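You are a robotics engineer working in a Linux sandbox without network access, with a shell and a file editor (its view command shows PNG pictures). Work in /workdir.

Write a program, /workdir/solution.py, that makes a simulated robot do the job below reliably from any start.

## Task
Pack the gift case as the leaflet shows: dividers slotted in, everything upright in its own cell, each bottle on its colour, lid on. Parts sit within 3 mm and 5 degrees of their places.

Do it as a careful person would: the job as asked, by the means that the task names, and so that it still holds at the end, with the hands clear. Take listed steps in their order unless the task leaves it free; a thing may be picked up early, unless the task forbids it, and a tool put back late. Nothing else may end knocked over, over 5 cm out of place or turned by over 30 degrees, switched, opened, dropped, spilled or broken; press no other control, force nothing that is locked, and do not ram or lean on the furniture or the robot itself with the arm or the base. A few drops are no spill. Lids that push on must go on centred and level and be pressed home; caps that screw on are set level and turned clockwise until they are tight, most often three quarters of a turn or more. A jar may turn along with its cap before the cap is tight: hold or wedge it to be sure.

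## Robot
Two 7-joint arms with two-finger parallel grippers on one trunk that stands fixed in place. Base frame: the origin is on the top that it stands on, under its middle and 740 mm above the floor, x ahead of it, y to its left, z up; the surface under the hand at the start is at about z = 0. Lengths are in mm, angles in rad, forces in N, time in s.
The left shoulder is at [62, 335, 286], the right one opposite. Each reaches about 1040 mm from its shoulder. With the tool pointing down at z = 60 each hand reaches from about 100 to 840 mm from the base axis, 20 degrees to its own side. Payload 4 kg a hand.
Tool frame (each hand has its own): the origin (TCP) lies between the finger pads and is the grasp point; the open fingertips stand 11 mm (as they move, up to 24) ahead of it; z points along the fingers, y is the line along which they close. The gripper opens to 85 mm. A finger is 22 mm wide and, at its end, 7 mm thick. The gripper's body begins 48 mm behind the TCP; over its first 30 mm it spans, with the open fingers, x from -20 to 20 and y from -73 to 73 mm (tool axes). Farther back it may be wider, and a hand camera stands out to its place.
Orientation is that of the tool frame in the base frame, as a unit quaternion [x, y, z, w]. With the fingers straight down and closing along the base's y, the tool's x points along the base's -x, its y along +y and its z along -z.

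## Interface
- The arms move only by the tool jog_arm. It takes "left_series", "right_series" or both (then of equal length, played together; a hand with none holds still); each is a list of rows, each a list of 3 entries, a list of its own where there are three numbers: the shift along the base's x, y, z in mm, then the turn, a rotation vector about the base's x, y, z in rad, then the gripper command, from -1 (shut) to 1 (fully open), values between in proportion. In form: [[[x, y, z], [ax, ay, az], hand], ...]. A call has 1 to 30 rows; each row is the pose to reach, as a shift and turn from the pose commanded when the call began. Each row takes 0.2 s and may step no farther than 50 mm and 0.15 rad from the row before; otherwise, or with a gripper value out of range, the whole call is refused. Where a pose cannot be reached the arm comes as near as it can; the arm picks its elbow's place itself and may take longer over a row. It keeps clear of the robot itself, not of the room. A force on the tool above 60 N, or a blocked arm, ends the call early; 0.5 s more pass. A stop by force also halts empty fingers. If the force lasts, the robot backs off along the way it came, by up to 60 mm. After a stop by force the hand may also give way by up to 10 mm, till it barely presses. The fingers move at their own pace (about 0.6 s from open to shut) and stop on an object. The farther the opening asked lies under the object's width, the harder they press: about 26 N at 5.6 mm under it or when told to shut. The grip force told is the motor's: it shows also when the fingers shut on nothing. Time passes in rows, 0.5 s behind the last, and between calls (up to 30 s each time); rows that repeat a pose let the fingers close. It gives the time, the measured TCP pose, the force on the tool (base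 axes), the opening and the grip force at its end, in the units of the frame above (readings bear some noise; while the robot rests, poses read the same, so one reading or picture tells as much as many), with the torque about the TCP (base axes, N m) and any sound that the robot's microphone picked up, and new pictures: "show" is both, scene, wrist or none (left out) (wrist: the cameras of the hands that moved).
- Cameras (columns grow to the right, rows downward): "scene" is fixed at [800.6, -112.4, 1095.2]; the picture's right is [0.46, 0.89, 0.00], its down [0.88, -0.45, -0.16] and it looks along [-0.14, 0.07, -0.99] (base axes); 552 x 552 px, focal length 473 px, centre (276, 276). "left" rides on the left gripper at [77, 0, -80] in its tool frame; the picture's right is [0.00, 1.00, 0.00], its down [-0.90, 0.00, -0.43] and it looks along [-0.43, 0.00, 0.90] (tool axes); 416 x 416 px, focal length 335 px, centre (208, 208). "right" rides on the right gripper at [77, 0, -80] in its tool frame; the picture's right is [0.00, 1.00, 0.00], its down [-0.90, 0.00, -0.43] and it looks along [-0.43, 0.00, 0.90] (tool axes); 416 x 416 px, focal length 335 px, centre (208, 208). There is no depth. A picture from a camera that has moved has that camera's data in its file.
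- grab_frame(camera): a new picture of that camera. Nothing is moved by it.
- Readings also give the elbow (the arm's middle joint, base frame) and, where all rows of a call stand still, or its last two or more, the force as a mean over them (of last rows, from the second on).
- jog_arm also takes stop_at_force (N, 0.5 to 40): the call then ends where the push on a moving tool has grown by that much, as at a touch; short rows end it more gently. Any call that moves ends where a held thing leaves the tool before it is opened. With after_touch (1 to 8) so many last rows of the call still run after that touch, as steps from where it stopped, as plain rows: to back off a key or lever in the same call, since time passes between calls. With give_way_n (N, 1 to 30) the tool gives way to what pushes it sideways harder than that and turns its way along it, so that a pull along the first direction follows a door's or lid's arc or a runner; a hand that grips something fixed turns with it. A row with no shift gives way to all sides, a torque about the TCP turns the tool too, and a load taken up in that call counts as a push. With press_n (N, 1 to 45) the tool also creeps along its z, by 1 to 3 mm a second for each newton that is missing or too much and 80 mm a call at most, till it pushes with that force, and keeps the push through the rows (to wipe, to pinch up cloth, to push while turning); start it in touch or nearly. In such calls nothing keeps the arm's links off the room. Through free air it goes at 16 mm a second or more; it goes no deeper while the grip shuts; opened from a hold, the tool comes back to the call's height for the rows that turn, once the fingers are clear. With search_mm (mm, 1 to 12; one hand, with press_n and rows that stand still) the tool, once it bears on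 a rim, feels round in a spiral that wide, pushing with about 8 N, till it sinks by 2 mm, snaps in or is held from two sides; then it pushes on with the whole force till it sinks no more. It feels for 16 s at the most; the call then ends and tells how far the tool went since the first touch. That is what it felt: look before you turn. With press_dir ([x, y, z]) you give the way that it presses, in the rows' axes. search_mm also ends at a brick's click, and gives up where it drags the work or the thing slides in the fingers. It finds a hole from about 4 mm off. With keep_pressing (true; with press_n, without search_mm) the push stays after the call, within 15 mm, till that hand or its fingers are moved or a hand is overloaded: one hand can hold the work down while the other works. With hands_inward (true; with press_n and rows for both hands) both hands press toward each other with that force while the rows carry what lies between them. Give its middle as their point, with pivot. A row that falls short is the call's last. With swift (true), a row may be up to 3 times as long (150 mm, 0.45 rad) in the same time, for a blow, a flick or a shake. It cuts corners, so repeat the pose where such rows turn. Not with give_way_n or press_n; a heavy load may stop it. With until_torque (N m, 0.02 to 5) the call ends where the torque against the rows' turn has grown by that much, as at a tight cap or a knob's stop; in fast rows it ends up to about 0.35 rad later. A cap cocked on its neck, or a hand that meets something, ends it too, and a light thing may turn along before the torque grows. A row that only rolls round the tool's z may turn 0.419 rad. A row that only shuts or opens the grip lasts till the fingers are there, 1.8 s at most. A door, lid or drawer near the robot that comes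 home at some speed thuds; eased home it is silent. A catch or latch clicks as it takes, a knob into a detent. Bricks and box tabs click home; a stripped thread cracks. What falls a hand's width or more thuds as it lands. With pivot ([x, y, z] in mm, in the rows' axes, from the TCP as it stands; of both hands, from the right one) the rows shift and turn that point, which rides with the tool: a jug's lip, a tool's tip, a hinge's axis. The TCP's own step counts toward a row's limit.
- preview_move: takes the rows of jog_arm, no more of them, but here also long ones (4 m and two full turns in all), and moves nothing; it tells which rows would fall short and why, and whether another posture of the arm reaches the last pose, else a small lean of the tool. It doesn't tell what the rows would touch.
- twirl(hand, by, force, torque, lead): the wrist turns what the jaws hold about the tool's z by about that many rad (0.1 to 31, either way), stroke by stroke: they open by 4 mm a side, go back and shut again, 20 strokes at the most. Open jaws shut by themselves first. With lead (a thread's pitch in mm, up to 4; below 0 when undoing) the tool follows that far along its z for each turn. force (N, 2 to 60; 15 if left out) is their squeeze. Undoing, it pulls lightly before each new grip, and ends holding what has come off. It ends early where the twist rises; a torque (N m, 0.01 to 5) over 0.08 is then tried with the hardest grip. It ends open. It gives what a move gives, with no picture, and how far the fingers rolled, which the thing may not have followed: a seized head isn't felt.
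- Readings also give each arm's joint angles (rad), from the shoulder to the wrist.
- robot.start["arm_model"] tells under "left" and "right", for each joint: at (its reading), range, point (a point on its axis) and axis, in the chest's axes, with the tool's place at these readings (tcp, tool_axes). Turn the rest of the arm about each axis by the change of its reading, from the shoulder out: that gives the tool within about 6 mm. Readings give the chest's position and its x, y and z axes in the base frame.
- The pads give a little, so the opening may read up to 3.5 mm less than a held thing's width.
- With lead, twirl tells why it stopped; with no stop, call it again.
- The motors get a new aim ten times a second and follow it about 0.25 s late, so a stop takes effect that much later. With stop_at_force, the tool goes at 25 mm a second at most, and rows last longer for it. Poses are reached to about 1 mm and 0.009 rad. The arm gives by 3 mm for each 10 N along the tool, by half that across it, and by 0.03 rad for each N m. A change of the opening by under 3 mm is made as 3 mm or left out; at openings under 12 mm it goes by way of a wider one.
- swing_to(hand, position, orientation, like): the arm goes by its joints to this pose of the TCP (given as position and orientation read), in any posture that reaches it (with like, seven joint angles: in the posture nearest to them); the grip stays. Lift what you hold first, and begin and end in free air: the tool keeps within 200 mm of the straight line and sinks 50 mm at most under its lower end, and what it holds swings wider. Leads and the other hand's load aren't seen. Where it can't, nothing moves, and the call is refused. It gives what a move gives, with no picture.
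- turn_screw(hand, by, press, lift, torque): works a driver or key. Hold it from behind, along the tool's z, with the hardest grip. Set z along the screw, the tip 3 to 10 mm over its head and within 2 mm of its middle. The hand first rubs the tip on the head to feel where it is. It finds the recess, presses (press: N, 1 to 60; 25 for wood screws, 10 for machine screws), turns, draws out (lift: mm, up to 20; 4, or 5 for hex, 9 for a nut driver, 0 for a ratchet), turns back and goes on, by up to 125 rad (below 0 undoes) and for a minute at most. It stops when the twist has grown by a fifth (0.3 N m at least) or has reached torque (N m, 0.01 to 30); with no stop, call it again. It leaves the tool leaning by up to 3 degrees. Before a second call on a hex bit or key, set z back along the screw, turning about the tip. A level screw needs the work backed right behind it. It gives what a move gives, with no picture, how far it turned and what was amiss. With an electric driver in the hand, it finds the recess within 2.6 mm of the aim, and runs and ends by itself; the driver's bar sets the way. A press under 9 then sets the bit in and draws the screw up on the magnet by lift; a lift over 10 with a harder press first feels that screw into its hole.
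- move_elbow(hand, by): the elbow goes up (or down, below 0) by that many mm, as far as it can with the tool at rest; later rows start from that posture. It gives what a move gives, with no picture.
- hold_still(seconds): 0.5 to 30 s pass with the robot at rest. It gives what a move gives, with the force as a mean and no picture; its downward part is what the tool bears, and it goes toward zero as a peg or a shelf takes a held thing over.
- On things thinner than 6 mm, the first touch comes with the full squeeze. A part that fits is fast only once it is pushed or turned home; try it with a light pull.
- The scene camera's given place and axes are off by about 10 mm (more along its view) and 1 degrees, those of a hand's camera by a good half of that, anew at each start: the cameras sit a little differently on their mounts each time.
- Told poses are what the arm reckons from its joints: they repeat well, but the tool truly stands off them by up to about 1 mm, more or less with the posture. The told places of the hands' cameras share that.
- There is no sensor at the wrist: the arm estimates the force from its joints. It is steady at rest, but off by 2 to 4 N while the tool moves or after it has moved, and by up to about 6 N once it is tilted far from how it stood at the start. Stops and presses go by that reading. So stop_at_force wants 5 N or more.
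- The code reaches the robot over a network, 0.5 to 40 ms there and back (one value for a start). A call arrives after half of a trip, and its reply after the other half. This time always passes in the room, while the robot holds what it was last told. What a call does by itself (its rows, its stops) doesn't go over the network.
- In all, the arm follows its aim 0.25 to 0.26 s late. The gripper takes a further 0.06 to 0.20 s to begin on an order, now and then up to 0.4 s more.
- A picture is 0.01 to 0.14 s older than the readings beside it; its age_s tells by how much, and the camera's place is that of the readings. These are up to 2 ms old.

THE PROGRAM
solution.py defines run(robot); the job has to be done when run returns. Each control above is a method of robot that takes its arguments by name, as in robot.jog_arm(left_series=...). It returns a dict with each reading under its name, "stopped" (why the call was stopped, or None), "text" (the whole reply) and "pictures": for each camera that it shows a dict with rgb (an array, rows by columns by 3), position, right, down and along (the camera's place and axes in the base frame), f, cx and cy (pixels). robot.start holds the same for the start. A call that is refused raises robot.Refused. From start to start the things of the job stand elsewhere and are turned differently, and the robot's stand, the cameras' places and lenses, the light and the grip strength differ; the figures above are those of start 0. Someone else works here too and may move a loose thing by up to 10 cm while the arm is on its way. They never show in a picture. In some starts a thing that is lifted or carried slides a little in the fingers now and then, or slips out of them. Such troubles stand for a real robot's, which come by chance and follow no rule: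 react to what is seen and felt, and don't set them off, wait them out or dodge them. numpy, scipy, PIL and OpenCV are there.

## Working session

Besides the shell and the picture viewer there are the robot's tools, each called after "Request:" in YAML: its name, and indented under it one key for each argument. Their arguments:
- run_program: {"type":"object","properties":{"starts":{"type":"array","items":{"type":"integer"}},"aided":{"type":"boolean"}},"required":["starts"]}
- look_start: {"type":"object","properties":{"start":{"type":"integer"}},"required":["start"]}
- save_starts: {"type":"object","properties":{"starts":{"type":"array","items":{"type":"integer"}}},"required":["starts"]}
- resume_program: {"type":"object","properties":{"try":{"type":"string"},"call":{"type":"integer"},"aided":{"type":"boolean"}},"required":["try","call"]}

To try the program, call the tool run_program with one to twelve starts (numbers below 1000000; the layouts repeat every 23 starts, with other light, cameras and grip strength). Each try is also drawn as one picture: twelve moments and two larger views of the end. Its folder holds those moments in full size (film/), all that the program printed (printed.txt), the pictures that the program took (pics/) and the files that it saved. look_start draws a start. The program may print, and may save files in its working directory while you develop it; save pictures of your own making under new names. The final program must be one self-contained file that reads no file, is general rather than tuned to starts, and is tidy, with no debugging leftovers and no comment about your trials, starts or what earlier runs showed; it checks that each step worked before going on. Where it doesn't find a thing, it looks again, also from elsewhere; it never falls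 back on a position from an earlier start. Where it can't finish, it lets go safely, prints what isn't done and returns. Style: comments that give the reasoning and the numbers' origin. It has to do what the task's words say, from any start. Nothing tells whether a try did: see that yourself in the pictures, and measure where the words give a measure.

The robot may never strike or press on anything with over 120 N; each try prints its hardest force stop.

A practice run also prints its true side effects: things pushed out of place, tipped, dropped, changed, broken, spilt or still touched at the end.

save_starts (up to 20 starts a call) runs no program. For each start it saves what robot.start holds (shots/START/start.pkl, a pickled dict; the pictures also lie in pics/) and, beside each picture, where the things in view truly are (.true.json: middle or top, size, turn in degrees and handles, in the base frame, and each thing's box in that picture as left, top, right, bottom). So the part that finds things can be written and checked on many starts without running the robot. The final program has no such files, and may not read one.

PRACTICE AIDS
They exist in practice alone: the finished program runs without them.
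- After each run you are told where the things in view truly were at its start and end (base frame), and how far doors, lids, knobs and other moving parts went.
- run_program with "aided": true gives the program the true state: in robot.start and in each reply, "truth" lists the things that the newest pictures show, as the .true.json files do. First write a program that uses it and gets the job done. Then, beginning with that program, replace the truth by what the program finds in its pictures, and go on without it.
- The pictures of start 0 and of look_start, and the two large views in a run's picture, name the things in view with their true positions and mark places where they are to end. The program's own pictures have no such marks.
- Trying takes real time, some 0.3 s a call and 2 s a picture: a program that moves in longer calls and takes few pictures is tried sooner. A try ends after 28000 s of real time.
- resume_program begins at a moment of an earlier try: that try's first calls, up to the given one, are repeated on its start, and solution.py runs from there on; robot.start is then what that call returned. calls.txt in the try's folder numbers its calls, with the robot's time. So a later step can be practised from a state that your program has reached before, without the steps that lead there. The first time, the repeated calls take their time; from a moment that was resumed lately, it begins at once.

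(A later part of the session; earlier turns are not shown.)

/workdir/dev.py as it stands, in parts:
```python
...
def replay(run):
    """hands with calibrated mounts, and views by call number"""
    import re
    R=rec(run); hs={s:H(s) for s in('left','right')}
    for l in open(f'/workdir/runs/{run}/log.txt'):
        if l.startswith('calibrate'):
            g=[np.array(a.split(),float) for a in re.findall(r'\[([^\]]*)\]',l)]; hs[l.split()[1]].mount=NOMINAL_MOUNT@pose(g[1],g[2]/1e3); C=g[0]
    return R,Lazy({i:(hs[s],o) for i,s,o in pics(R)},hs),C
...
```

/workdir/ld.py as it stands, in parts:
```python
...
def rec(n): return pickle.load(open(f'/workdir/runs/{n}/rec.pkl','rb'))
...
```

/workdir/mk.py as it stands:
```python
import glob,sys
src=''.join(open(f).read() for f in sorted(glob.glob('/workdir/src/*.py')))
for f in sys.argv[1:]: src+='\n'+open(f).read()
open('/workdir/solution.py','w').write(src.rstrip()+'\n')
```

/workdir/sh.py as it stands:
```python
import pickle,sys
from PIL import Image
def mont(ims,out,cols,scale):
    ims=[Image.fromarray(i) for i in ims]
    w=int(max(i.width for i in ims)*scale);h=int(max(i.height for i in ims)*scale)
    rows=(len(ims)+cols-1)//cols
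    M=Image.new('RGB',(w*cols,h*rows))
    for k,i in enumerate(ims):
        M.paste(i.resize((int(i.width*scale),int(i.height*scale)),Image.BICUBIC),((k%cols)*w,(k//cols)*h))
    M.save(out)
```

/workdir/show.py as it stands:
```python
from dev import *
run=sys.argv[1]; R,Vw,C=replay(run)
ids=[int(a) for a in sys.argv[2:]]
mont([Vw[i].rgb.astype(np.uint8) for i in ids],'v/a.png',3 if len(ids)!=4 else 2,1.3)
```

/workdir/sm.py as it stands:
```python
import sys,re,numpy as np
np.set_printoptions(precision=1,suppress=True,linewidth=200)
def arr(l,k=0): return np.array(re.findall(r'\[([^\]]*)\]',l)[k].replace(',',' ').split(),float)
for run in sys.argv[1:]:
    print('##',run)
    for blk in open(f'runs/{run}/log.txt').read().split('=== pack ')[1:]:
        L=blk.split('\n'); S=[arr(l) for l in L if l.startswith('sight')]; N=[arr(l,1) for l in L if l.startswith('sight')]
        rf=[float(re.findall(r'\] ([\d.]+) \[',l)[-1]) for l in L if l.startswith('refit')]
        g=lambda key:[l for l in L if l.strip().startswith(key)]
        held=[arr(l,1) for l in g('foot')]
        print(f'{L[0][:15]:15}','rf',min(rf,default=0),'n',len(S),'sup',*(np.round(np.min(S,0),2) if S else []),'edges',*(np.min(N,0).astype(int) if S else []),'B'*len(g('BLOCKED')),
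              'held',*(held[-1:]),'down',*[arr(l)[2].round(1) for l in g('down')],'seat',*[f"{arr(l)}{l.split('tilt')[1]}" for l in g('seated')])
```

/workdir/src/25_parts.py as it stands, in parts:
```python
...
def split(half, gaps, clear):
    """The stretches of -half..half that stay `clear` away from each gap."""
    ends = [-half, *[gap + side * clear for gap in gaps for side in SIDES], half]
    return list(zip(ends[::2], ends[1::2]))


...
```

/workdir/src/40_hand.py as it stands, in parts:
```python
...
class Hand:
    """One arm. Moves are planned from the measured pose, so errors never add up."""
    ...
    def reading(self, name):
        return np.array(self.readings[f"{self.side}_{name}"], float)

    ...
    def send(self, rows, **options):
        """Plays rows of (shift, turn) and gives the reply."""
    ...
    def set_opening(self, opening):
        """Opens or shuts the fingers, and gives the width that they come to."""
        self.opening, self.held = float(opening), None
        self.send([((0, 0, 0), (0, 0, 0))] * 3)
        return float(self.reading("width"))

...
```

```bash
cd /workdir; cat runs/017_start103/printed.txt; grep -n -B4 -A1 'left the tool' runs/017_start{103,52,101,64,102}/log.txt | cut -c1-200; awk '/=== pack recipe/{f=1} f' runs/017_start101/log.txt | grep -v 'settle' | head -60 | cut -c1-200
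```

```text
Starting over with the short divider 1: it slipped out of the fingers.
Starting over with the short divider 4: it slipped out of the fingers.
Starting over with the short divider 4: it slipped out of the fingers.
Stopped: the short divider 4 is out of reach.
Not done: short divider 4, measure, recipe tube, green bottle, yellow bottle, orange bottle, red bottle, blue bottle, purple bottle, brown bottle, cream bottle, lid.
runs/017_start103/log.txt-161-  #107 jog r 241.0 3 [559.6, -155.3, 101.0] F [-0.2, 1.0, 0.3] w 13.9  
runs/017_start103/log.txt-162-     settle [ 0.6  -0.24 -0.4 ] [0.   0.   2.49]
runs/017_start103/log.txt-163-  #108 jog r 243.1 8 [560.3, -154.6, 70.9] F [1.3, 0.3, 0.9] w 13.9 {'stop_at_force': 6} 
runs/017_start103/log.txt-164-  #109 jog r 244.6 3 [560.1, -154.8, 71.8] F [1.1, -0.1, 0.6] w 2.7  
runs/017_start103/log.txt:165:  #110 jog r 246.1 8 [560.4, -155.9, 150.8] F [1.3, -0.4, 0.4] w 0.0  stopped in row 6 (right hand): the held thing left the tool; the commanded pose is now the
runs/017_start103/log.txt-166-  #111 jog r 247.6 3 [560.6, -155.7, 151.0] F [1.2, -1.1, 0.3] w 13.9  
--
runs/017_start103/log.txt-375-  #246 jog r 512.9 3 [560.0, -286.1, 100.5] F [-1.4, -0.4, 1.1] w 13.9  
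runs/017_start103/log.txt-376-     settle [ 0.03  0.59 -0.4 ] [-1.41 -4.24  0.15]
runs/017_start103/log.txt-377-  #247 jog r 515.0 8 [560.1, -285.2, 70.8] F [-0.4, -0.7, -0.3] w 13.9 {'stop_at_force': 6} 
runs/017_start103/log.txt-378-  #248 jog r 516.5 3 [560.0, -285.3, 71.9] F [0.2, -0.6, 1.0] w 2.7  
runs/017_start103/log.txt:379:  #249 jog r 518.0 8 [559.5, -285.0, 156.4] F [0.4, -0.9, -1.3] w 0.0  stopped in row 6 (right hand): the held thing left the tool; the commanded pose is now the
runs/017_start103/log.txt-380-  #250 jog r 519.5 3 [559.8, -284.9, 156.5] F [0.2, -1.2, -1.4] w 13.9  
--
runs/017_start103/log.txt-451-  #301 jog r 604.9 3 [560.0, -284.7, 100.9] F [-0.6, 0.4, -0.6] w 13.9  
runs/017_start103/log.txt-452-     settle [-0.1  -0.27 -0.2 ] [ 1.41  1.42 -1.1 ]
runs/017_start103/log.txt-453-  #302 jog r 607.0 8 [560.3, -284.9, 71.8] F [1.6, -0.4, 0.0] w 13.9 {'stop_at_force': 6} 
runs/017_start103/log.txt-454-  #303 jog r 608.5 3 [560.3, -284.9, 71.9] F [1.5, -0.4, 0.3] w 2.7  
runs/017_start103/log.txt:455:  #304 jog r 610.1 8 [559.8, -285.5, 174.3] F [1.0, -0.6, 0.1] w 0.0  stopped in row 7 (right hand): the held thing left the tool; the commanded pose is now the
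runs/017_start103/log.txt-456-  #305 jog r 611.6 3 [560.1, -285.3, 174.3] F [0.9, 0.0, 1.0] w 13.9  
--
runs/017_start52/log.txt-107-  #74 jog r 178.4 3 [559.3, -364.0, 100.7] F [-1.1, -1.8, -0.6] w 14.0  
runs/017_start52/log.txt-108-     settle [-0.06  0.48 -0.1 ] [ 1.41 -1.41  1.99]
runs/017_start52/log.txt-109-  #75 jog r 180.6 8 [559.3, -363.7, 71.5] F [-1.4, -1.9, -0.8] w 14.0 {'stop_at_force': 6} 
runs/017_start52/log.txt-110-  #76 jog r 182.1 3 [559.5, -363.7, 71.7] F [-1.3, -1.2, 0.0] w 3.1  
runs/017_start52/log.txt:111:  #77 jog r 183.6 8 [559.0, -363.7, 147.3] F [-0.4, -0.2, 0.5] w 0.0  stopped in row 5 (right hand): the held thing left the tool; the commanded pose is now the
runs/017_start52/log.txt-112-  #78 jog r 184.9 3 [559.0, -363.7, 147.2] F [-0.3, -0.1, 0.7] w 14.0  
=== pack recipe tube
  #247 jog l 546.2 15 [450.7, 374.3, 191.1] F [1.3, 0.0, -0.3] w 39.6  
  #248 jog l 547.0 1 [450.8, 373.9, 191.0] F [1.4, 0.0, -0.2] w 39.6 {'show': 'wrist'} 
refit recipe tube 1 [450.78 373.67   8.  ] [ 0.18 -0.28  0.3   0.  ] 0.94 [141]
  #249 jog l 548.0 2 [451.5, 374.2, 144.3] F [0.6, 1.4, 0.7] w 39.6  
  #250 jog l 549.1 3 [450.2, 373.5, 132.4] F [2.3, 1.3, 2.3] w 39.6 {'stop_at_force': 6} 
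  #251 jog l 549.8 1 [450.3, 373.6, 132.6] F [2.3, 1.2, 2.1] w 39.6 {'show': 'wrist'} 
refit recipe tube 1 [450.8  373.49   8.  ] [ 0.02 -0.19  0.65 -0.  ] 0.83 [141 149]
  #252 jog l 552.0 8 [450.5, 373.6, 104.4] F [1.2, 1.2, 2.1] w 39.6 {'stop_at_force': 6} 
  #253 jog l 553.4 3 [450.5, 373.6, 104.7] F [1.0, 1.1, 3.0] w 25.9  
  #254 jog l 555.5 8 [450.5, 373.5, 222.0] F [1.8, 0.8, -2.7] w 25.9  
  #255 jog l 559.0 15 [451.7, -30.2, 221.4] F [0.7, 1.8, 0.0] w 25.9  
  #256 jog l 559.7 1 [451.9, -29.9, 221.8] F [0.7, 1.9, 0.0] w 25.9 {'show': 'wrist'} 
sight 11 sup [0.87 0.75] [764 118] dcase [ 0.16 -0.14  0.9 ] -1.0 dpart [  2.87  -0.12 -10.67] [ -6. -20.  -0.]
   foot [ 3.28  3.24 99.15] tilt 21 held [ -4.44  -0.23 108.64]
  #257 jog l 563.8 3 [453.9, -31.2, 233.8] F [1.2, 1.1, -1.2] w 25.9  
  #258 jog l 564.9 3 [453.8, -31.1, 233.6] F [0.9, 1.2, -1.0] w 25.9  
  #259 jog l 568.0 13 [454.0, -31.2, 183.7] F [0.3, 1.3, 1.4] w 25.9 {'stop_at_force': 6} 
  #260 jog l 569.2 3 [454.9, -31.4, 184.5] F [0.7, 0.5, -0.2] w 25.9  
  #261 jog l 569.9 1 [454.8, -31.5, 184.8] F [0.6, 0.5, -0.2] w 25.9 {'show': 'wrist'} 
sight 11 sup [0.87 0.67] [675 120] dcase [ 0.16 -0.22  0.48] -0.0 dpart [-0.16  0.35 -1.3 ] [-2. -7. -0.]
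   foot [ 0.03  0.63 60.03] tilt 14 held [ -5.21  -0.13 110.69]
  #262 jog l 577.7 23 [454.8, -30.6, 162.7] F [1.3, 0.5, 1.4] w 25.9 {'stop_at_force': 6} 
  #263 jog l 578.5 1 [454.8, -30.8, 163.0] F [1.3, 0.4, 1.4] w 25.9 {'show': 'wrist'} 
sight 11 sup [0.82 0.69] [621 124] dcase [-0.09  0.02  0.56] 0.5 dpart [-0.5   0.29 -8.52] [ 1.  5. -0.]
   foot [ 0.26  0.53 28.85] tilt 15 held [ -5.06   0.08 120.09]
  #264 jog l 584.6 15 [454.6, -30.8, 133.7] F [0.4, 0.6, 0.5] w 25.9 {'stop_at_force': 10} 
   down [ 0.58  0.86 -0.45]
  #265 jog l 585.9 3 [454.6, -30.8, 133.7] F [0.4, 0.7, 0.6] w 39.6  
  #266 jog l 587.2 4 [454.4, -31.0, 184.3] F [1.2, 0.5, -1.2] w 39.6  
  #267 jog l 588.0 1 [454.2, -31.0, 183.5] F [1.2, 0.4, -1.4] w 39.6 {'show': 'wrist'} 
refit recipe tube 2 [455.35 -32.53  14.  ] [-2.35 -2.93 -0.01  0.  ] 0.81 [111]
   seated [-2.35 -2.93  0.  ] tilt 0
  #268 jog l 593.0 22 [454.1, -25.0, 206.7] F [0.8, -0.2, -0.7] w 39.6  
  #269 jog l 594.6 5 [453.4, -25.6, 208.2] F [0.8, 0.2, -0.3] w 39.6  
  #270 jog l 595.3 1 [453.5, -25.4, 208.2] F [0.9, 0.3, -0.2] w 39.6 {'show': 'wrist'} 
  #271 jog l 599.4 18 [469.4, -51.0, 207.5] F [0.9, 1.7, -0.4] w 39.6  
  #272 jog l 600.1 1 [469.4, -51.0, 207.4] F [0.8, 1.6, -0.4] w 39.6 {'show': 'wrist'} 
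  #273 jog l 604.3 18 [497.2, -36.7, 208.4] F [0.5, 0.4, -0.6] w 39.6  
  #274 jog l 605.0 1 [497.2, -36.7, 208.2] F [0.5, 0.4, -0.5] w 39.6 {'show': 'wrist'} 
  #275 jog l 609.1 18 [479.8, -7.5, 207.4] F [1.7, 1.1, 0.2] w 39.6  
  #276 jog l 609.8 1 [479.8, -7.7, 207.3] F [1.7, 1.1, 0.2] w 39.6 {'show': 'wrist'} 
  #277 jog l 610.8 2 [479.7, -7.6, 230.3] F [1.2, 0.6, -1.4] w 39.6  
  #278 jog l 615.7 22 [460.1, 285.9, 304.1] F [2.7, 0.3, 0.0] w 39.6  
  #279 jog l 619.0 14 [450.0, 430.3, 339.7] F [1.4, -0.4, -0.1] w 39.6  
refit recipe tube 2 [455.19 -31.78  14.  ] [-1.61 -2.77 -0.44  0.  ] 0.66 [105 160]
   seated [-1.61 -2.77  0.  ] tilt 0
=== pack recipe tube
  #280 jog r 623.4 15 [455.3, -30.7, 190.7] F [1.0, 0.6, 1.4] w 40.1  
  #281 jog r 624.1 1 [455.4, -31.2, 191.2] F [1.2, 0.5, 1.5] w 40.1 {'show': 'wrist'} 
refit recipe tube 1 [455.28 -32.44  14.  ] [-0.66 -0.09  0.15  0.  ] 0.82 [153]
  #282 jog r 625.1 2 [454.7, -33.1, 144.3] F [1.8, 0.2, 0.5] w 40.1  
  #283 jog r 626.0 2 [455.8, -32.0, 138.4] F [0.9, 0.5, 0.7] w 40.1 {'stop_at_force': 6} 
  #284 jog r 626.8 1 [455.8, -32.1, 138.6] F [1.0, 0.4, 0.7] w 40.1 {'show': 'wrist'} 
refit recipe tube 2 [455.51 -32.47  14.  ] [-0.03 -0.23  0.2  -0.  ] 0.71 [136 150]
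  #285 jog r 628.3 3 [455.9, -32.2, 138.6] F [2.1, 0.1, 1.6] w 40.1  
  #286 jog r 630.4 8 [455.5, -32.5, 110.6] F [1.3, 0.2, 0.8] w 40.1 {'stop_at_force': 6} 
  #287 jog r 631.7 3 [455.6, -32.6, 110.8] F [1.4, 0.1, 1.4] w 26.4  
  #288 jog r 633.6 7 [455.2, -32.4, 221.8] F [1.2, -0.3, 0.3] w 26.4  
  #289 jog r 635.3 6 [452.7, -30.6, 221.2] F [1.1, 0.5, 1.0] w 26.4  
```

```bash
cd /workdir; cat ld.py; cat > t31.py <<'E'
import glob,re,pickle,numpy as np
from ld import rec
for d in sorted(glob.glob('runs/01[2-7]_*')):
    run=d[5:]
    try: txt=open(d+'/log.txt').read(); R=rec(run)
    except Exception as e: continue
    out=[]
    for blk in txt.split('=== pack ')[1:]:
        name=blk.split('\n')[0]
        ids=[int(x) for x in re.findall(r'#(\d+) ',blk)]
        for i in ids:
            n,kw,o=R[i]
            if n!='jog_arm' or o is None: continue
            s='left' if 'left_series' in kw else 'right'
            if kw[s+'_series'][0][2]==-1 and o[s+'_width']>1:
                out.append(f"{name[:4]} {o[s+'_width']}/{o[s+'_grip_force']}"+('!'+str(o.get('heard')) if o.get('heard') else '')); break
    print(run,*[o for o in out if o[:4] in('long','meas','reci','gree','lid ')],sep=' | ')
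    del R
E
python t31.py
```

```text
import pickle,numpy as np
def load(n): return pickle.load(open(f'/workdir/runs/{n}/log.pkl','rb'))
def rec(n): return pickle.load(open(f'/workdir/runs/{n}/rec.pkl','rb'))
def pics(R): return [(i,s,o) for i,(n,k,o) in enumerate(R) if o and n!='start' for s in o.get('pictures',{}) if s!='scene']
012_start23 | long 2.6/19.7 | meas 28.1/23.5
012_start24 | long 2.9/15.3 | meas 28.3/20.1
013_start25 | long 2.9/16.5 | meas 28.8/21.6 | meas 28.0/22.2
013_start26 | long 2.8/25.8 | meas 28.8/30.7
013_start31 | long 2.9/21.8
013_start41 | long 2.9/35.9 | meas 28.1/41.4
014_start26 | long 2.8/25.6 | meas 28.8/30.9 | reci 27.2/30.9 | reci 27.2/30.7 | gree 27.7/30.7 | gree 27.7/31.0 | lid 14.0/31.6
014_start29 | long 2.9/36.7
014_start31 | long 2.9/21.5 | meas 28.7/26.8 | reci 27.3/27.0 | gree 27.5/26.9 | lid 13.9/26.5
014_start41 | long 2.9/35.8 | meas 28.1/40.7 | reci 26.7/41.3
015_start29
016_start29
017_start100 | long 2.9/35.8
017_start101 | long 2.9/28.7 | meas 28.8/33.9 | reci 25.9/34.1 | reci 26.4/33.5 | gree 27.1/33.9 | lid 13.9/33.8
017_start102 | long 2.9/32.6 | meas 28.8/37.8 | meas 28.8/37.8 | reci 24.5/37.6!crack
017_start103 | long 2.7/17.3
017_start52 | long 3.1/18.5 | long 2.9/18.4 | meas 28.9/22.9 | reci 27.3/23.0 | gree 27.3/22.4 | lid 14.0/22.9
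017_start64 | long 3.2/18.4 | meas 27.9/23.5 | reci 26.8/22.8 | gree 27.6/23.2 | lid 14.0/22.6
```

```bash
cd /workdir; cat > t32.py <<'E'
from dev import *
ims=[]
for run,ids in (('017_start102',(284,291,300)),('017_start101',(251,256,263))):
    R,Vw,C=replay(run); ims+=[Vw[i].rgb.astype(np.uint8) for i in ids]; del R,Vw
mont(ims,'v/a.png',3,1.4)
E
python t32.py; grep -h -i -A12 'tube' shots/10/pics/000_scene.true.json | head -60
```

```text
{"time_s": 0.0, "things": [{"name": "long divider", "centre": [560.0, -370.0, 36.0], "size": [227.0, 3.0, 56.0], "yaw": 90.0, "tilt": 0, "foot_top_z": [8.0, 64.0], "box": [75, 270, 191, 300]}, {"name": "short divider", "centre": [660.0, -435.0, 36.0], "size": [92.0, 3.0, 56.0], "yaw": 90.0, "tilt": 0, "foot_top_z": [8.0, 64.0], "box": [82, 332, 136, 347]}, {"name": "short divider", "centre": [660.0, -305.0, 36.0], "size": [92.0, 3.0, 56.0], "yaw": 90.0, "tilt": 0, "foot_top_z": [8.0, 64.0], "box": [148, 318, 198, 333]}, {"name": "short divider", "centre": [610.0, -435.0, 36.0], "size": [92.0, 3.0, 56.0], "yaw": 90.0, "tilt": 0, "foot_top_z": [8.0, 64.0], "box": [79, 308, 133, 323]}, {"name": "short divider", "centre": [610.0, -305.0, 36.0], "size": [92.0, 3.0, 56.0], "yaw": 90.0, "tilt": 0, "foot_top_z": [8.0, 64.0], "box": [144, 294, 194, 310]}, {"name": "cherry gift bottle", "centre": [545.0, 170.0, 55.0], "size": [39.0, 39.0, 94.0], "yaw": 100.0, "tilt": 0, "foot_top_z": [8.0, 102.0], "box": [375, 208, 400, 238]}, {"name": "ginger gift bottle", "centre": [624.0, -88.0, 55.0], "size": [39.0, 39.0, 94.0], "yaw": 109.0, "tilt": 0, "foot_top_z": [8.0, 102.0], "box": [265, 272, 285, 298]}, {"name": "lemon gift bottle", "centre": [395.0, 192.0, 55.0], "size": [39.0, 39.0, 94.0], "yaw": -116.0, "tilt": 0, "foot_top_z": [8.0, 102.0],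 "box": [367, 140, 390, 174]}, {"name": "mint gift bottle", "centre": [606.0, 344.0, 55.0], "size": [39.0, 39.0, 94.0], "yaw": -144.0, "tilt": 0, "foot_top_z": [8.0, 102.0], "box": [460, 219, 492, 248]}, {"name": "vanilla gift bottle", "centre": [618.0, 234.0, 55.0], "size": [39.0, 39.0, 94.0], "yaw": 107.0, "tilt": 0, "foot_top_z": [8.0, 102.0], "box": [412, 236, 441, 264]}, {"name": "cinnamon gift bottle", "centre": [569.0, 79.0, 55.0], "size": [39.0, 39.0, 94.0], "yaw": 20.0, "tilt": 0, "foot_top_z": [8.0, 102.0], "box": [337, 229, 359, 257]}, {"name": "elderberry gift bottle", "centre": [661.0, 166.0, 55.0], "size": [39.0, 39.0, 94.0], "yaw": 174.0, "tilt": 0, "foot_top_z": [8.0, 102.0], "box": [387, 263, 414, 290]}, {"name": "lavender gift bottle", "centre": [657.0, 86.0, 55.0], "size": [39.0, 39.0, 94.0], "yaw": 12.0, "tilt": 0, "foot_top_z": [8.0, 102.0], "box": [350, 270, 374, 296]}, {"name": "recipe tube", "centre": [480.0, 311.0, 53.0], "size": [34.0, 34.0, 90.0], "yaw": 47.0, "tilt": 0, "foot_top_z": [8.0, 98.0], "box": [430, 166, 457, 197]}, {"name": "bar measure", "centre": [682.0, 242.0, 51.0], "size": [36.0, 36.0, 86.0], "yaw": 39.0, "tilt": 0, "foot_top_z": [8.0, 94.0], "box": [425, 266, 454, 291]}, {"name": "gift case lid", "centre": [450.0, -370.0, 56.0], "size": [244.0, 109.0, 96.0], "yaw": 90.0, "tilt": 0, "foot_top_z": [8.0, 104.0], "box": [57, 192, 191, 275]}]}
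```

View /workdir/v/a.png

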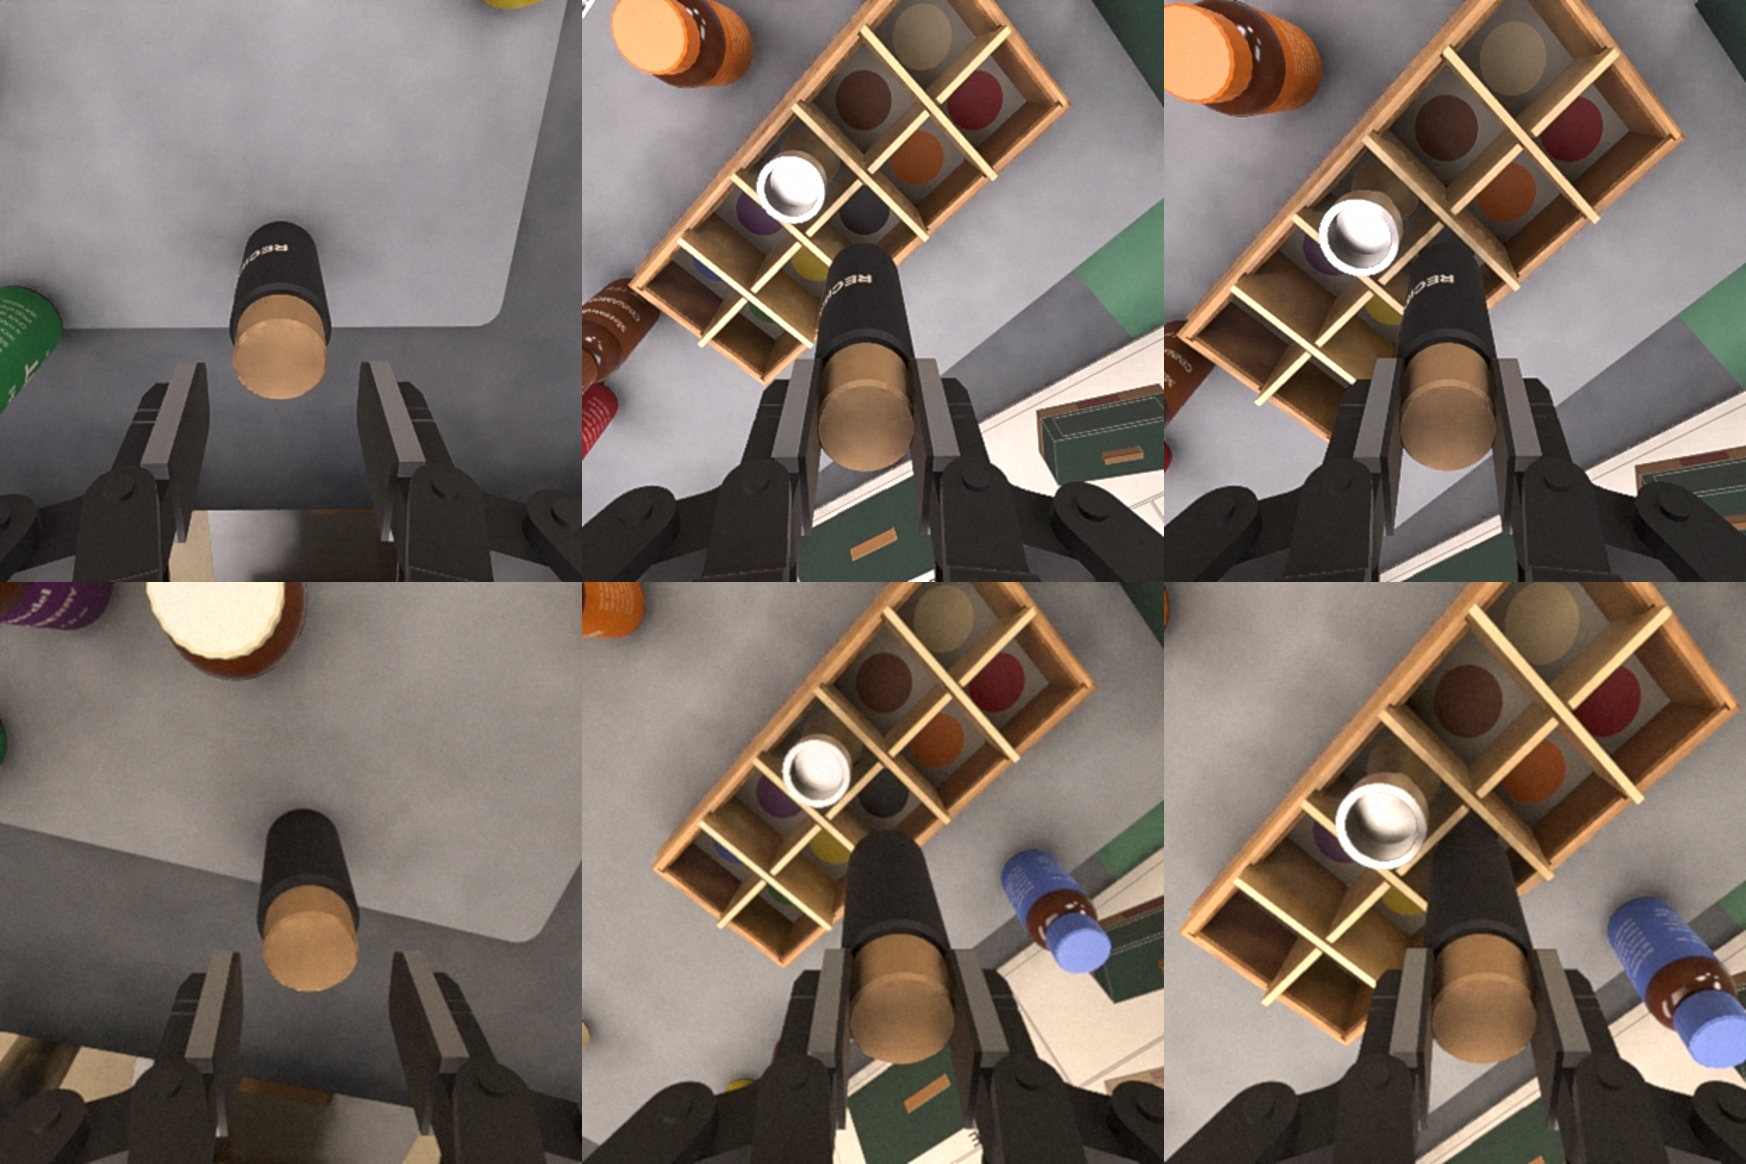

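```bash
cd /workdir; grep -n "show" runs/017_start103/log.txt | tail -12 | cut -c1-100; tail -22 runs/017_start103/log.txt | cut -c1-150; ls runs/017_start103/film
```

```text
476:  #325 jog l 635.8 1 [579.5, 409.9, 331.8] F [0.3, 0.3, 0.2] w 85.3 {'show': 'wrist'} 
478:  #327 jog l 638.2 1 [579.0, 548.7, 332.8] F [2.4, 0.7, -0.6] w 85.3 {'show': 'wrist'} 
481:  #330 jog r 642.5 1 [442.5, -557.0, 319.4] F [3.2, 0.0, -0.1] w 13.9 {'show': 'wrist'} 
483:  #332 jog r 644.7 1 [443.1, -416.9, 319.8] F [2.2, 0.6, -0.1] w 13.9 {'show': 'wrist'} 
485:  #334 jog r 647.0 1 [442.7, -276.5, 318.9] F [1.9, 0.2, -0.1] w 13.9 {'show': 'wrist'} 
487:  #336 jog r 649.2 1 [442.5, -136.7, 319.0] F [2.6, 0.2, -0.1] w 13.9 {'show': 'wrist'} 
489:  #338 jog r 651.4 1 [442.9, 2.4, 319.4] F [3.2, 0.3, 0.2] w 13.9 {'show': 'wrist'} 
491:  #340 jog r 653.6 1 [582.6, 3.3, 319.2] F [1.2, 0.1, -0.6] w 13.9 {'show': 'wrist'} 
493:  #342 jog r 655.8 1 [582.9, -136.9, 319.7] F [2.9, 0.3, -0.7] w 13.9 {'show': 'wrist'} 
495:  #344 jog r 658.2 1 [582.4, -276.8, 319.6] F [2.1, 1.6, -0.2] w 13.9 {'show': 'wrist'} 
497:  #346 jog r 660.4 1 [582.9, -417.1, 318.9] F [3.2, 0.5, -1.4] w 13.9 {'show': 'wrist'} 
499:  #348 jog r 662.6 1 [582.4, -556.6, 319.0] F [2.8, 0.1, -1.3] w 13.9 {'show': 'wrist'} 
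  #347 jog r 661.9 5 [582.4, -556.5, 318.9] F [2.9, 0.2, -1.5] w 13.9  
  #348 jog r 662.6 1 [582.4, -556.6, 319.0] F [2.8, 0.1, -1.3] w 13.9 {'show': 'wrist'} 
  #349 jog r 664.6 7 [450.2, -429.6, 340.8] F [0.8, 0.1, 0.0] w 13.9  
refit case 1 [475.05  69.84   8.  ] [-0.01  0.03  0.24 -0.  ] 0.94 [0 0]
refit short divider 4 2 [475.37 139.06  14.  ] [-0.32 -1.73 -0.39 -0.01] 0.27 [0 0]
refit lid 1 [ 399.82 -220.21    8.  ] [-0.21  0.18 -0.11  0.  ] 0.95 [242 149]
tops [0.68 0.66 0.66 0.65 0.63 0.62 0.6  0.6  0.56 0.54]
costs [0.2  0.12 0.22 0.32 0.27 0.17 0.16 0.22 0.15 0.26] margin 0.4
refit measure 1 [554.2  391.74   8.  ] [ 0.2  -0.26 -0.07  0.  ] 0.9 [0 0]
refit recipe tube 1 [427.22 469.95   8.  ] [-0.78 -0.05 -0.53  0.  ] 0.99 [0 0]
refit green bottle 1 [541.25 479.67   8.  ] [-0.75 -0.33 -1.06  0.  ] 0.92 [0 0]
refit yellow bottle 1 [378.11 368.9    8.  ] [ 0.11  0.9  -0.77  0.  ] 0.93 [0 0]
refit orange bottle 1 [638.14 166.71   8.  ] [ 0.14 -1.29 -0.69  0.  ] 0.92 [0 0]
refit red bottle 1 [495.12 319.71   8.  ] [ 1.12 -0.29 -0.5  -0.  ] 0.98 [0 0]
refit blue bottle 1 [372.99 134.89   8.  ] [ 0.99 -1.11 -0.77 -0.  ] 0.93 [0 0]
refit purple bottle 1 [607.97  17.68   8.  ] [-0.03 -0.32 -0.57  0.  ] 0.93 [0 0]
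refit brown bottle 1 [349.13 275.94   8.  ] [ 1.13 -0.06 -0.59 -0.  ] 0.96 [0 0]
refit cream bottle 1 [628.26 389.66   8.  ] [ 0.26 -0.34 -0.65 -0.  ] 0.91 [0 0]
refit short divider 4 2 [363.45 632.97   8.  ] [7.45 2.97 0.21 0.04] 0.48 [0 0]
refit short divider 4 2 [522.17 630.87   8.  ] [-0.14 -0.87 -0.29  0.01] 0.41 [0 0]
refit short divider 4 2 [621.71 631.28   8.  ] [-0.22  1.29 -0.15 -0.04] 0.51 [0 0]
=== pack short divider 4
00_0s.png
01_24s.png
02_47s.png
03_79s.png
04_117s.png
05_175s.png
06_213s.png
07_267s.png
08_351s.png
09_441s.png
10_547s.png
11_665s.png
```

```bash
cd /workdir; python show.py 017_start103 300 332 334 336 342 344 346 2>&1 | tail -1;  python show.py 017_start103 332 334 336 342 344 346
```

```text
(no output)
```

View /workdir/v/a.png

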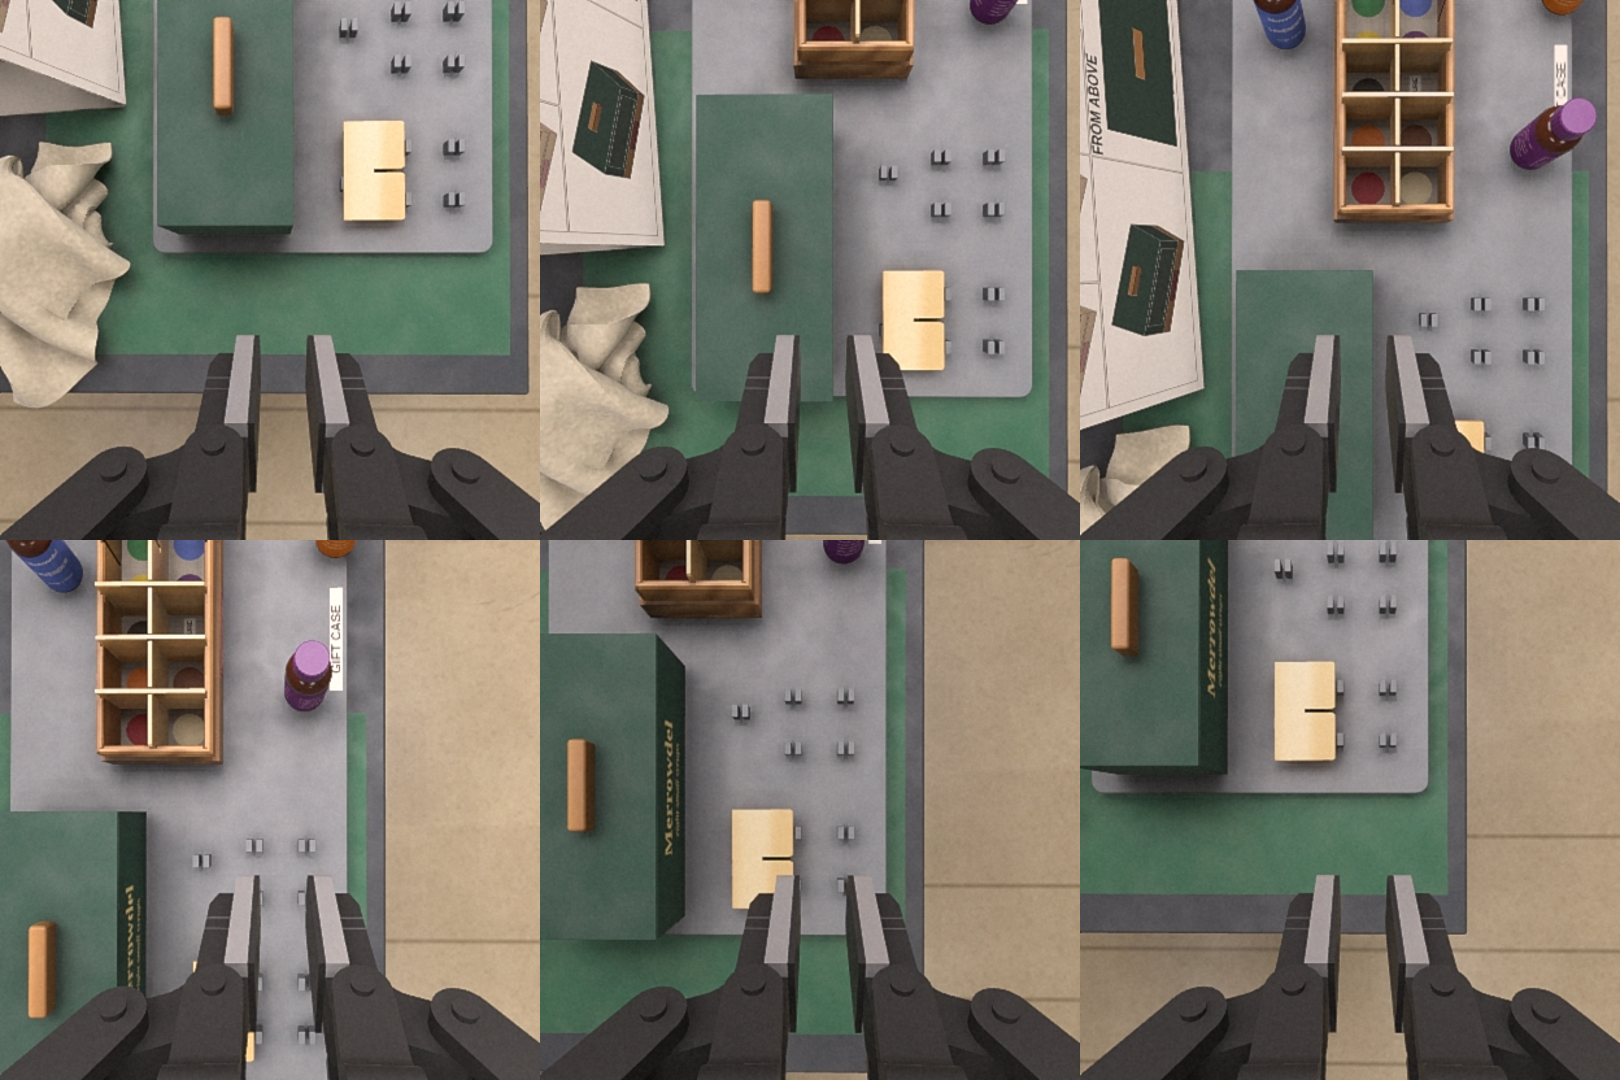

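```bash
cd /workdir; grep -c . runs/01[2-7]*/printed.txt | head -30; cat runs/01[2-4]*/printed.txt | grep -i -E 'slip|Start' ; python sm.py 017_start102 | head -9; grep -B2 'left the tool' runs/01[2-4]*/log.txt | cut -c1-170; cat e3.py
```

```text
runs/012_start23/printed.txt:2
runs/012_start24/printed.txt:2
runs/013_start25/printed.txt:3
runs/013_start26/printed.txt:3
runs/013_start31/printed.txt:2
runs/013_start41/printed.txt:3
runs/014_start26/printed.txt:2
runs/014_start29/printed.txt:2
runs/014_start31/printed.txt:2
runs/014_start41/printed.txt:3
runs/015_start29/printed.txt:0
runs/016_start29/printed.txt:0
runs/017_start100/printed.txt:5
runs/017_start101/printed.txt:1
runs/017_start102/printed.txt:5
runs/017_start103/printed.txt:5
runs/017_start52/printed.txt:2
runs/017_start64/printed.txt:2
Looking for the short divider 4 again: it slipped out of the fingers.
## 017_start102
long divider    rf 0.89 n 5 sup 0.91 0.64 0.97 0.57 edges 370 91 297 214  held [-12.9   0.3  64.1] down -0.4 seat [-0.3  0.4 -0.9] 1
short divider 1 rf 0.94 n 4 sup 0.92 0.86 0.97 0.8 edges 269 94 343 99  held [ 0.2  0.8 63.1] down 16.9 seat [-0.8  0.2 -0.1] 5
short divider 2 rf 0.91 n 4 sup 0.95 0.81 0.96 0.79 edges 388 92 363 99  held [ 0.1  0.9 63.4] down 16.6 seat [-0.5 -0.1  0. ] 6
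short divider 3 rf 0.93 n 4 sup 0.94 0.78 0.96 0.83 edges 376 92 379 99  held [-0.7  0.9 63.9] down 17.0 seat [-0.6 -0.1  0. ] 7
short divider 4 rf 0.94 n 4 sup 0.85 0.79 0.94 0.78 edges 323 94 405 101  held [ 0.6  0.9 63.4] down 16.8 seat [ 0.2 -0.2  0.3] 5
measure         rf 0.84 n 4 sup 0.94 0.54 edges 669 112  held [-2.4  0.8 93.5] down -0.1 seat [-2.5  1.7  0. ] 0 [-3.1  2.1  0. ] 0
measure         rf 0.92 n 3 sup 0.97 0.7 edges 587 107  held [-0.7  0.2 91.7] down 0.8 seat [-0.3 -0.4  0. ] 0
recipe tube     rf 0.38 n 15 sup 0.84 0.62 edges 643 116 BBBBBB held [ -9.9   0.3 105. ] down seat
runs/014_start31/log.txt-  #213 jog r 447.7 8 [659.4, -205.5, 71.7] F [0.2, 0.7, 1.2] w 13.9 {'stop_at_force': 6} 
runs/014_start31/log.txt-  #214 jog r 449.1 3 [660.4, -204.9, 72.1] F [-0.9, 0.5, 2.8] w 2.9  
runs/014_start31/log.txt:  #215 jog r 450.6 8 [660.4, -205.0, 162.8] F [-1.2, -0.2, 0.7] w 0.0  stopped in row 6 (right hand): the held thing left the tool; the commanded
def run(robot):
    rd=dict(robot.start); L,R=Hand(robot,'left',rd),Hand(robot,'right',rd)
    R.opening=0; L.opening=85
    Z=(0,0,0)
    for name,d in (('len',(1,0,0)),('cross',(0,1,0)),('len',(1,0,0))):
        LOG(name)
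        st=place_of(R.tool)
        blocked=R.nudge((0,0,116.5-st[2]),step=1.0,touch=6)
        if blocked:
            R.send([((0,0,-2),Z)]*2)
            d=np.array(d,float)
            for s in (1,-2,2,-1):
                R.send([(s*d,Z)]*2)
        R.nudge(st-place_of(R.tool))
        R.settle(np.eye(4),pose(st,R.tool[:3,:3]),0.25)
```

```bash
cd /workdir; cat > e4.py <<'E'

def run(robot):
    r=dict(robot.start); h=Hand(robot,'left',r)
    for a in (29,28.5,28,27.5,27,26.5,26,25.5,25):
        h.set_opening(34); w0=h.reading('width')
        h.opening=a; o=h.send([((0,0,0),(0,0,0))]*3)
        print(a,w0,o['left_width'],o['left_grip_force'],o.get('heard'))
        if o.get('heard'): break
    h.set_opening(40)
E
python mk.py e4.py devwrap.py; sed -n 286,289p runs/017_start102/calls.txt | cut -c1-200
```

```text
286 620.6 s jog_arm
287 622.7 s jog_arm
288 624.0 s jog_arm
289 626.1 s jog_arm
```

Request:
resume_program:
  try: "017_start102"
  call: 287

```text
start 102: the program ran to its end; ended at 649 s after 19 calls; force stops 0; side effects: none; picture: runs/018_start102/film.png
truly, at the start (base frame, mm): long divider middle [560.0, -370.0, 36.0], turned 90.0 degrees; short divider middle [660.0, -435.0, 36.0], turned 90.0 degrees; short divider middle [660.0, -305.0, 36.0], turned 90.0 degrees; short divider middle [610.0, -435.0, 36.0], turned 90.0 degrees; short divider middle [610.0, -305.0, 36.0], turned 90.0 degrees; cherry gift bottle middle [545.0, 170.0, 55.0], turned 100.0 degrees; ginger gift bottle middle [624.0, -88.0, 55.0], turned 109.0 degrees; lemon gift bottle middle [395.0, 192.0, 55.0], turned -116.0 degrees; mint gift bottle middle [606.0, 344.0, 55.0], turned -144.0 degrees; vanilla gift bottle middle [618.0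, 234.0, 55.0], turned 107.0 degrees; cinnamon gift bottle middle [569.0, 79.0, 55.0], turned 20.0 degrees; elderberry gift bottle middle [661.0, 166.0, 55.0], turned 174.0 degrees; lavender gift bottle middle [657.0, 86.0, 55.0], turned 12.0 degrees; recipe tube middle [480.0, 311.0, 53.0], turned 47.0 degrees; bar measure middle [682.0, 242.0, 51.0], turned 39.0 degrees; gift case lid middle [450.0, -370.0, 56.0], turned 90.0 degrees
truly, at the end (base frame, mm): long divider middle [525.0, -80.0, 42.0], turned 90.0 degrees; short divider middle [525.0, -12.0, 42.0], turned 180.0 degrees; short divider middle [526.0, -102.0, 42.0], turned -180.0 degrees; short divider middle [525.0, -147.0, 42.0], turned -180.0 degrees; short divider middle [526.0, -57.0, 42.0], turned 180.0 degrees; cherry gift bottle middle [545.0, 170.0, 55.0], turned 100.0 degrees; ginger gift bottle middle [624.0, -88.0, 55.0], turned 109.0 degrees; lemon gift bottle middle [395.0, 192.0, 55.0], turned -116.0 degrees; mint gift bottle middle [606.0, 344.0, 55.0], turned -143.0 degrees; vanilla gift bottle middle [618.0, 234.0, 55.0], turned 107.0 degrees; cinnamon gift bottle middle [569.0, 79.0, 55.0], turned 20.0 degrees; elderberry gift bottle middle [661.0, 166.0, 55.0], turned 174.0 degrees; lavender gift bottle middle [657.0, 86.0, 55.0], turned 12.0 degrees; recipe tube middle [480.0, 311.0, 53.0], turned 47.0 degrees; bar measure middle [548.0, -80.0, 57.0], turned 85.0 degrees; gift case lid middle [450.0, -370.0, 56.0], turned 90.0 degrees
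29 33.5 28.8 0.1 None
28.5 33.5 28.8 0.0 None
28 33.5 28.1 0.8 None
27.5 33.8 28.1 0.6 None
27 33.8 28.1 2.7 None
26.5 34.6 28.1 3.2 None
26 34.6 27.7 5.3 None
25.5 34.6 27.7 6.7 None
25 33.8 27.7 7.8 None
```

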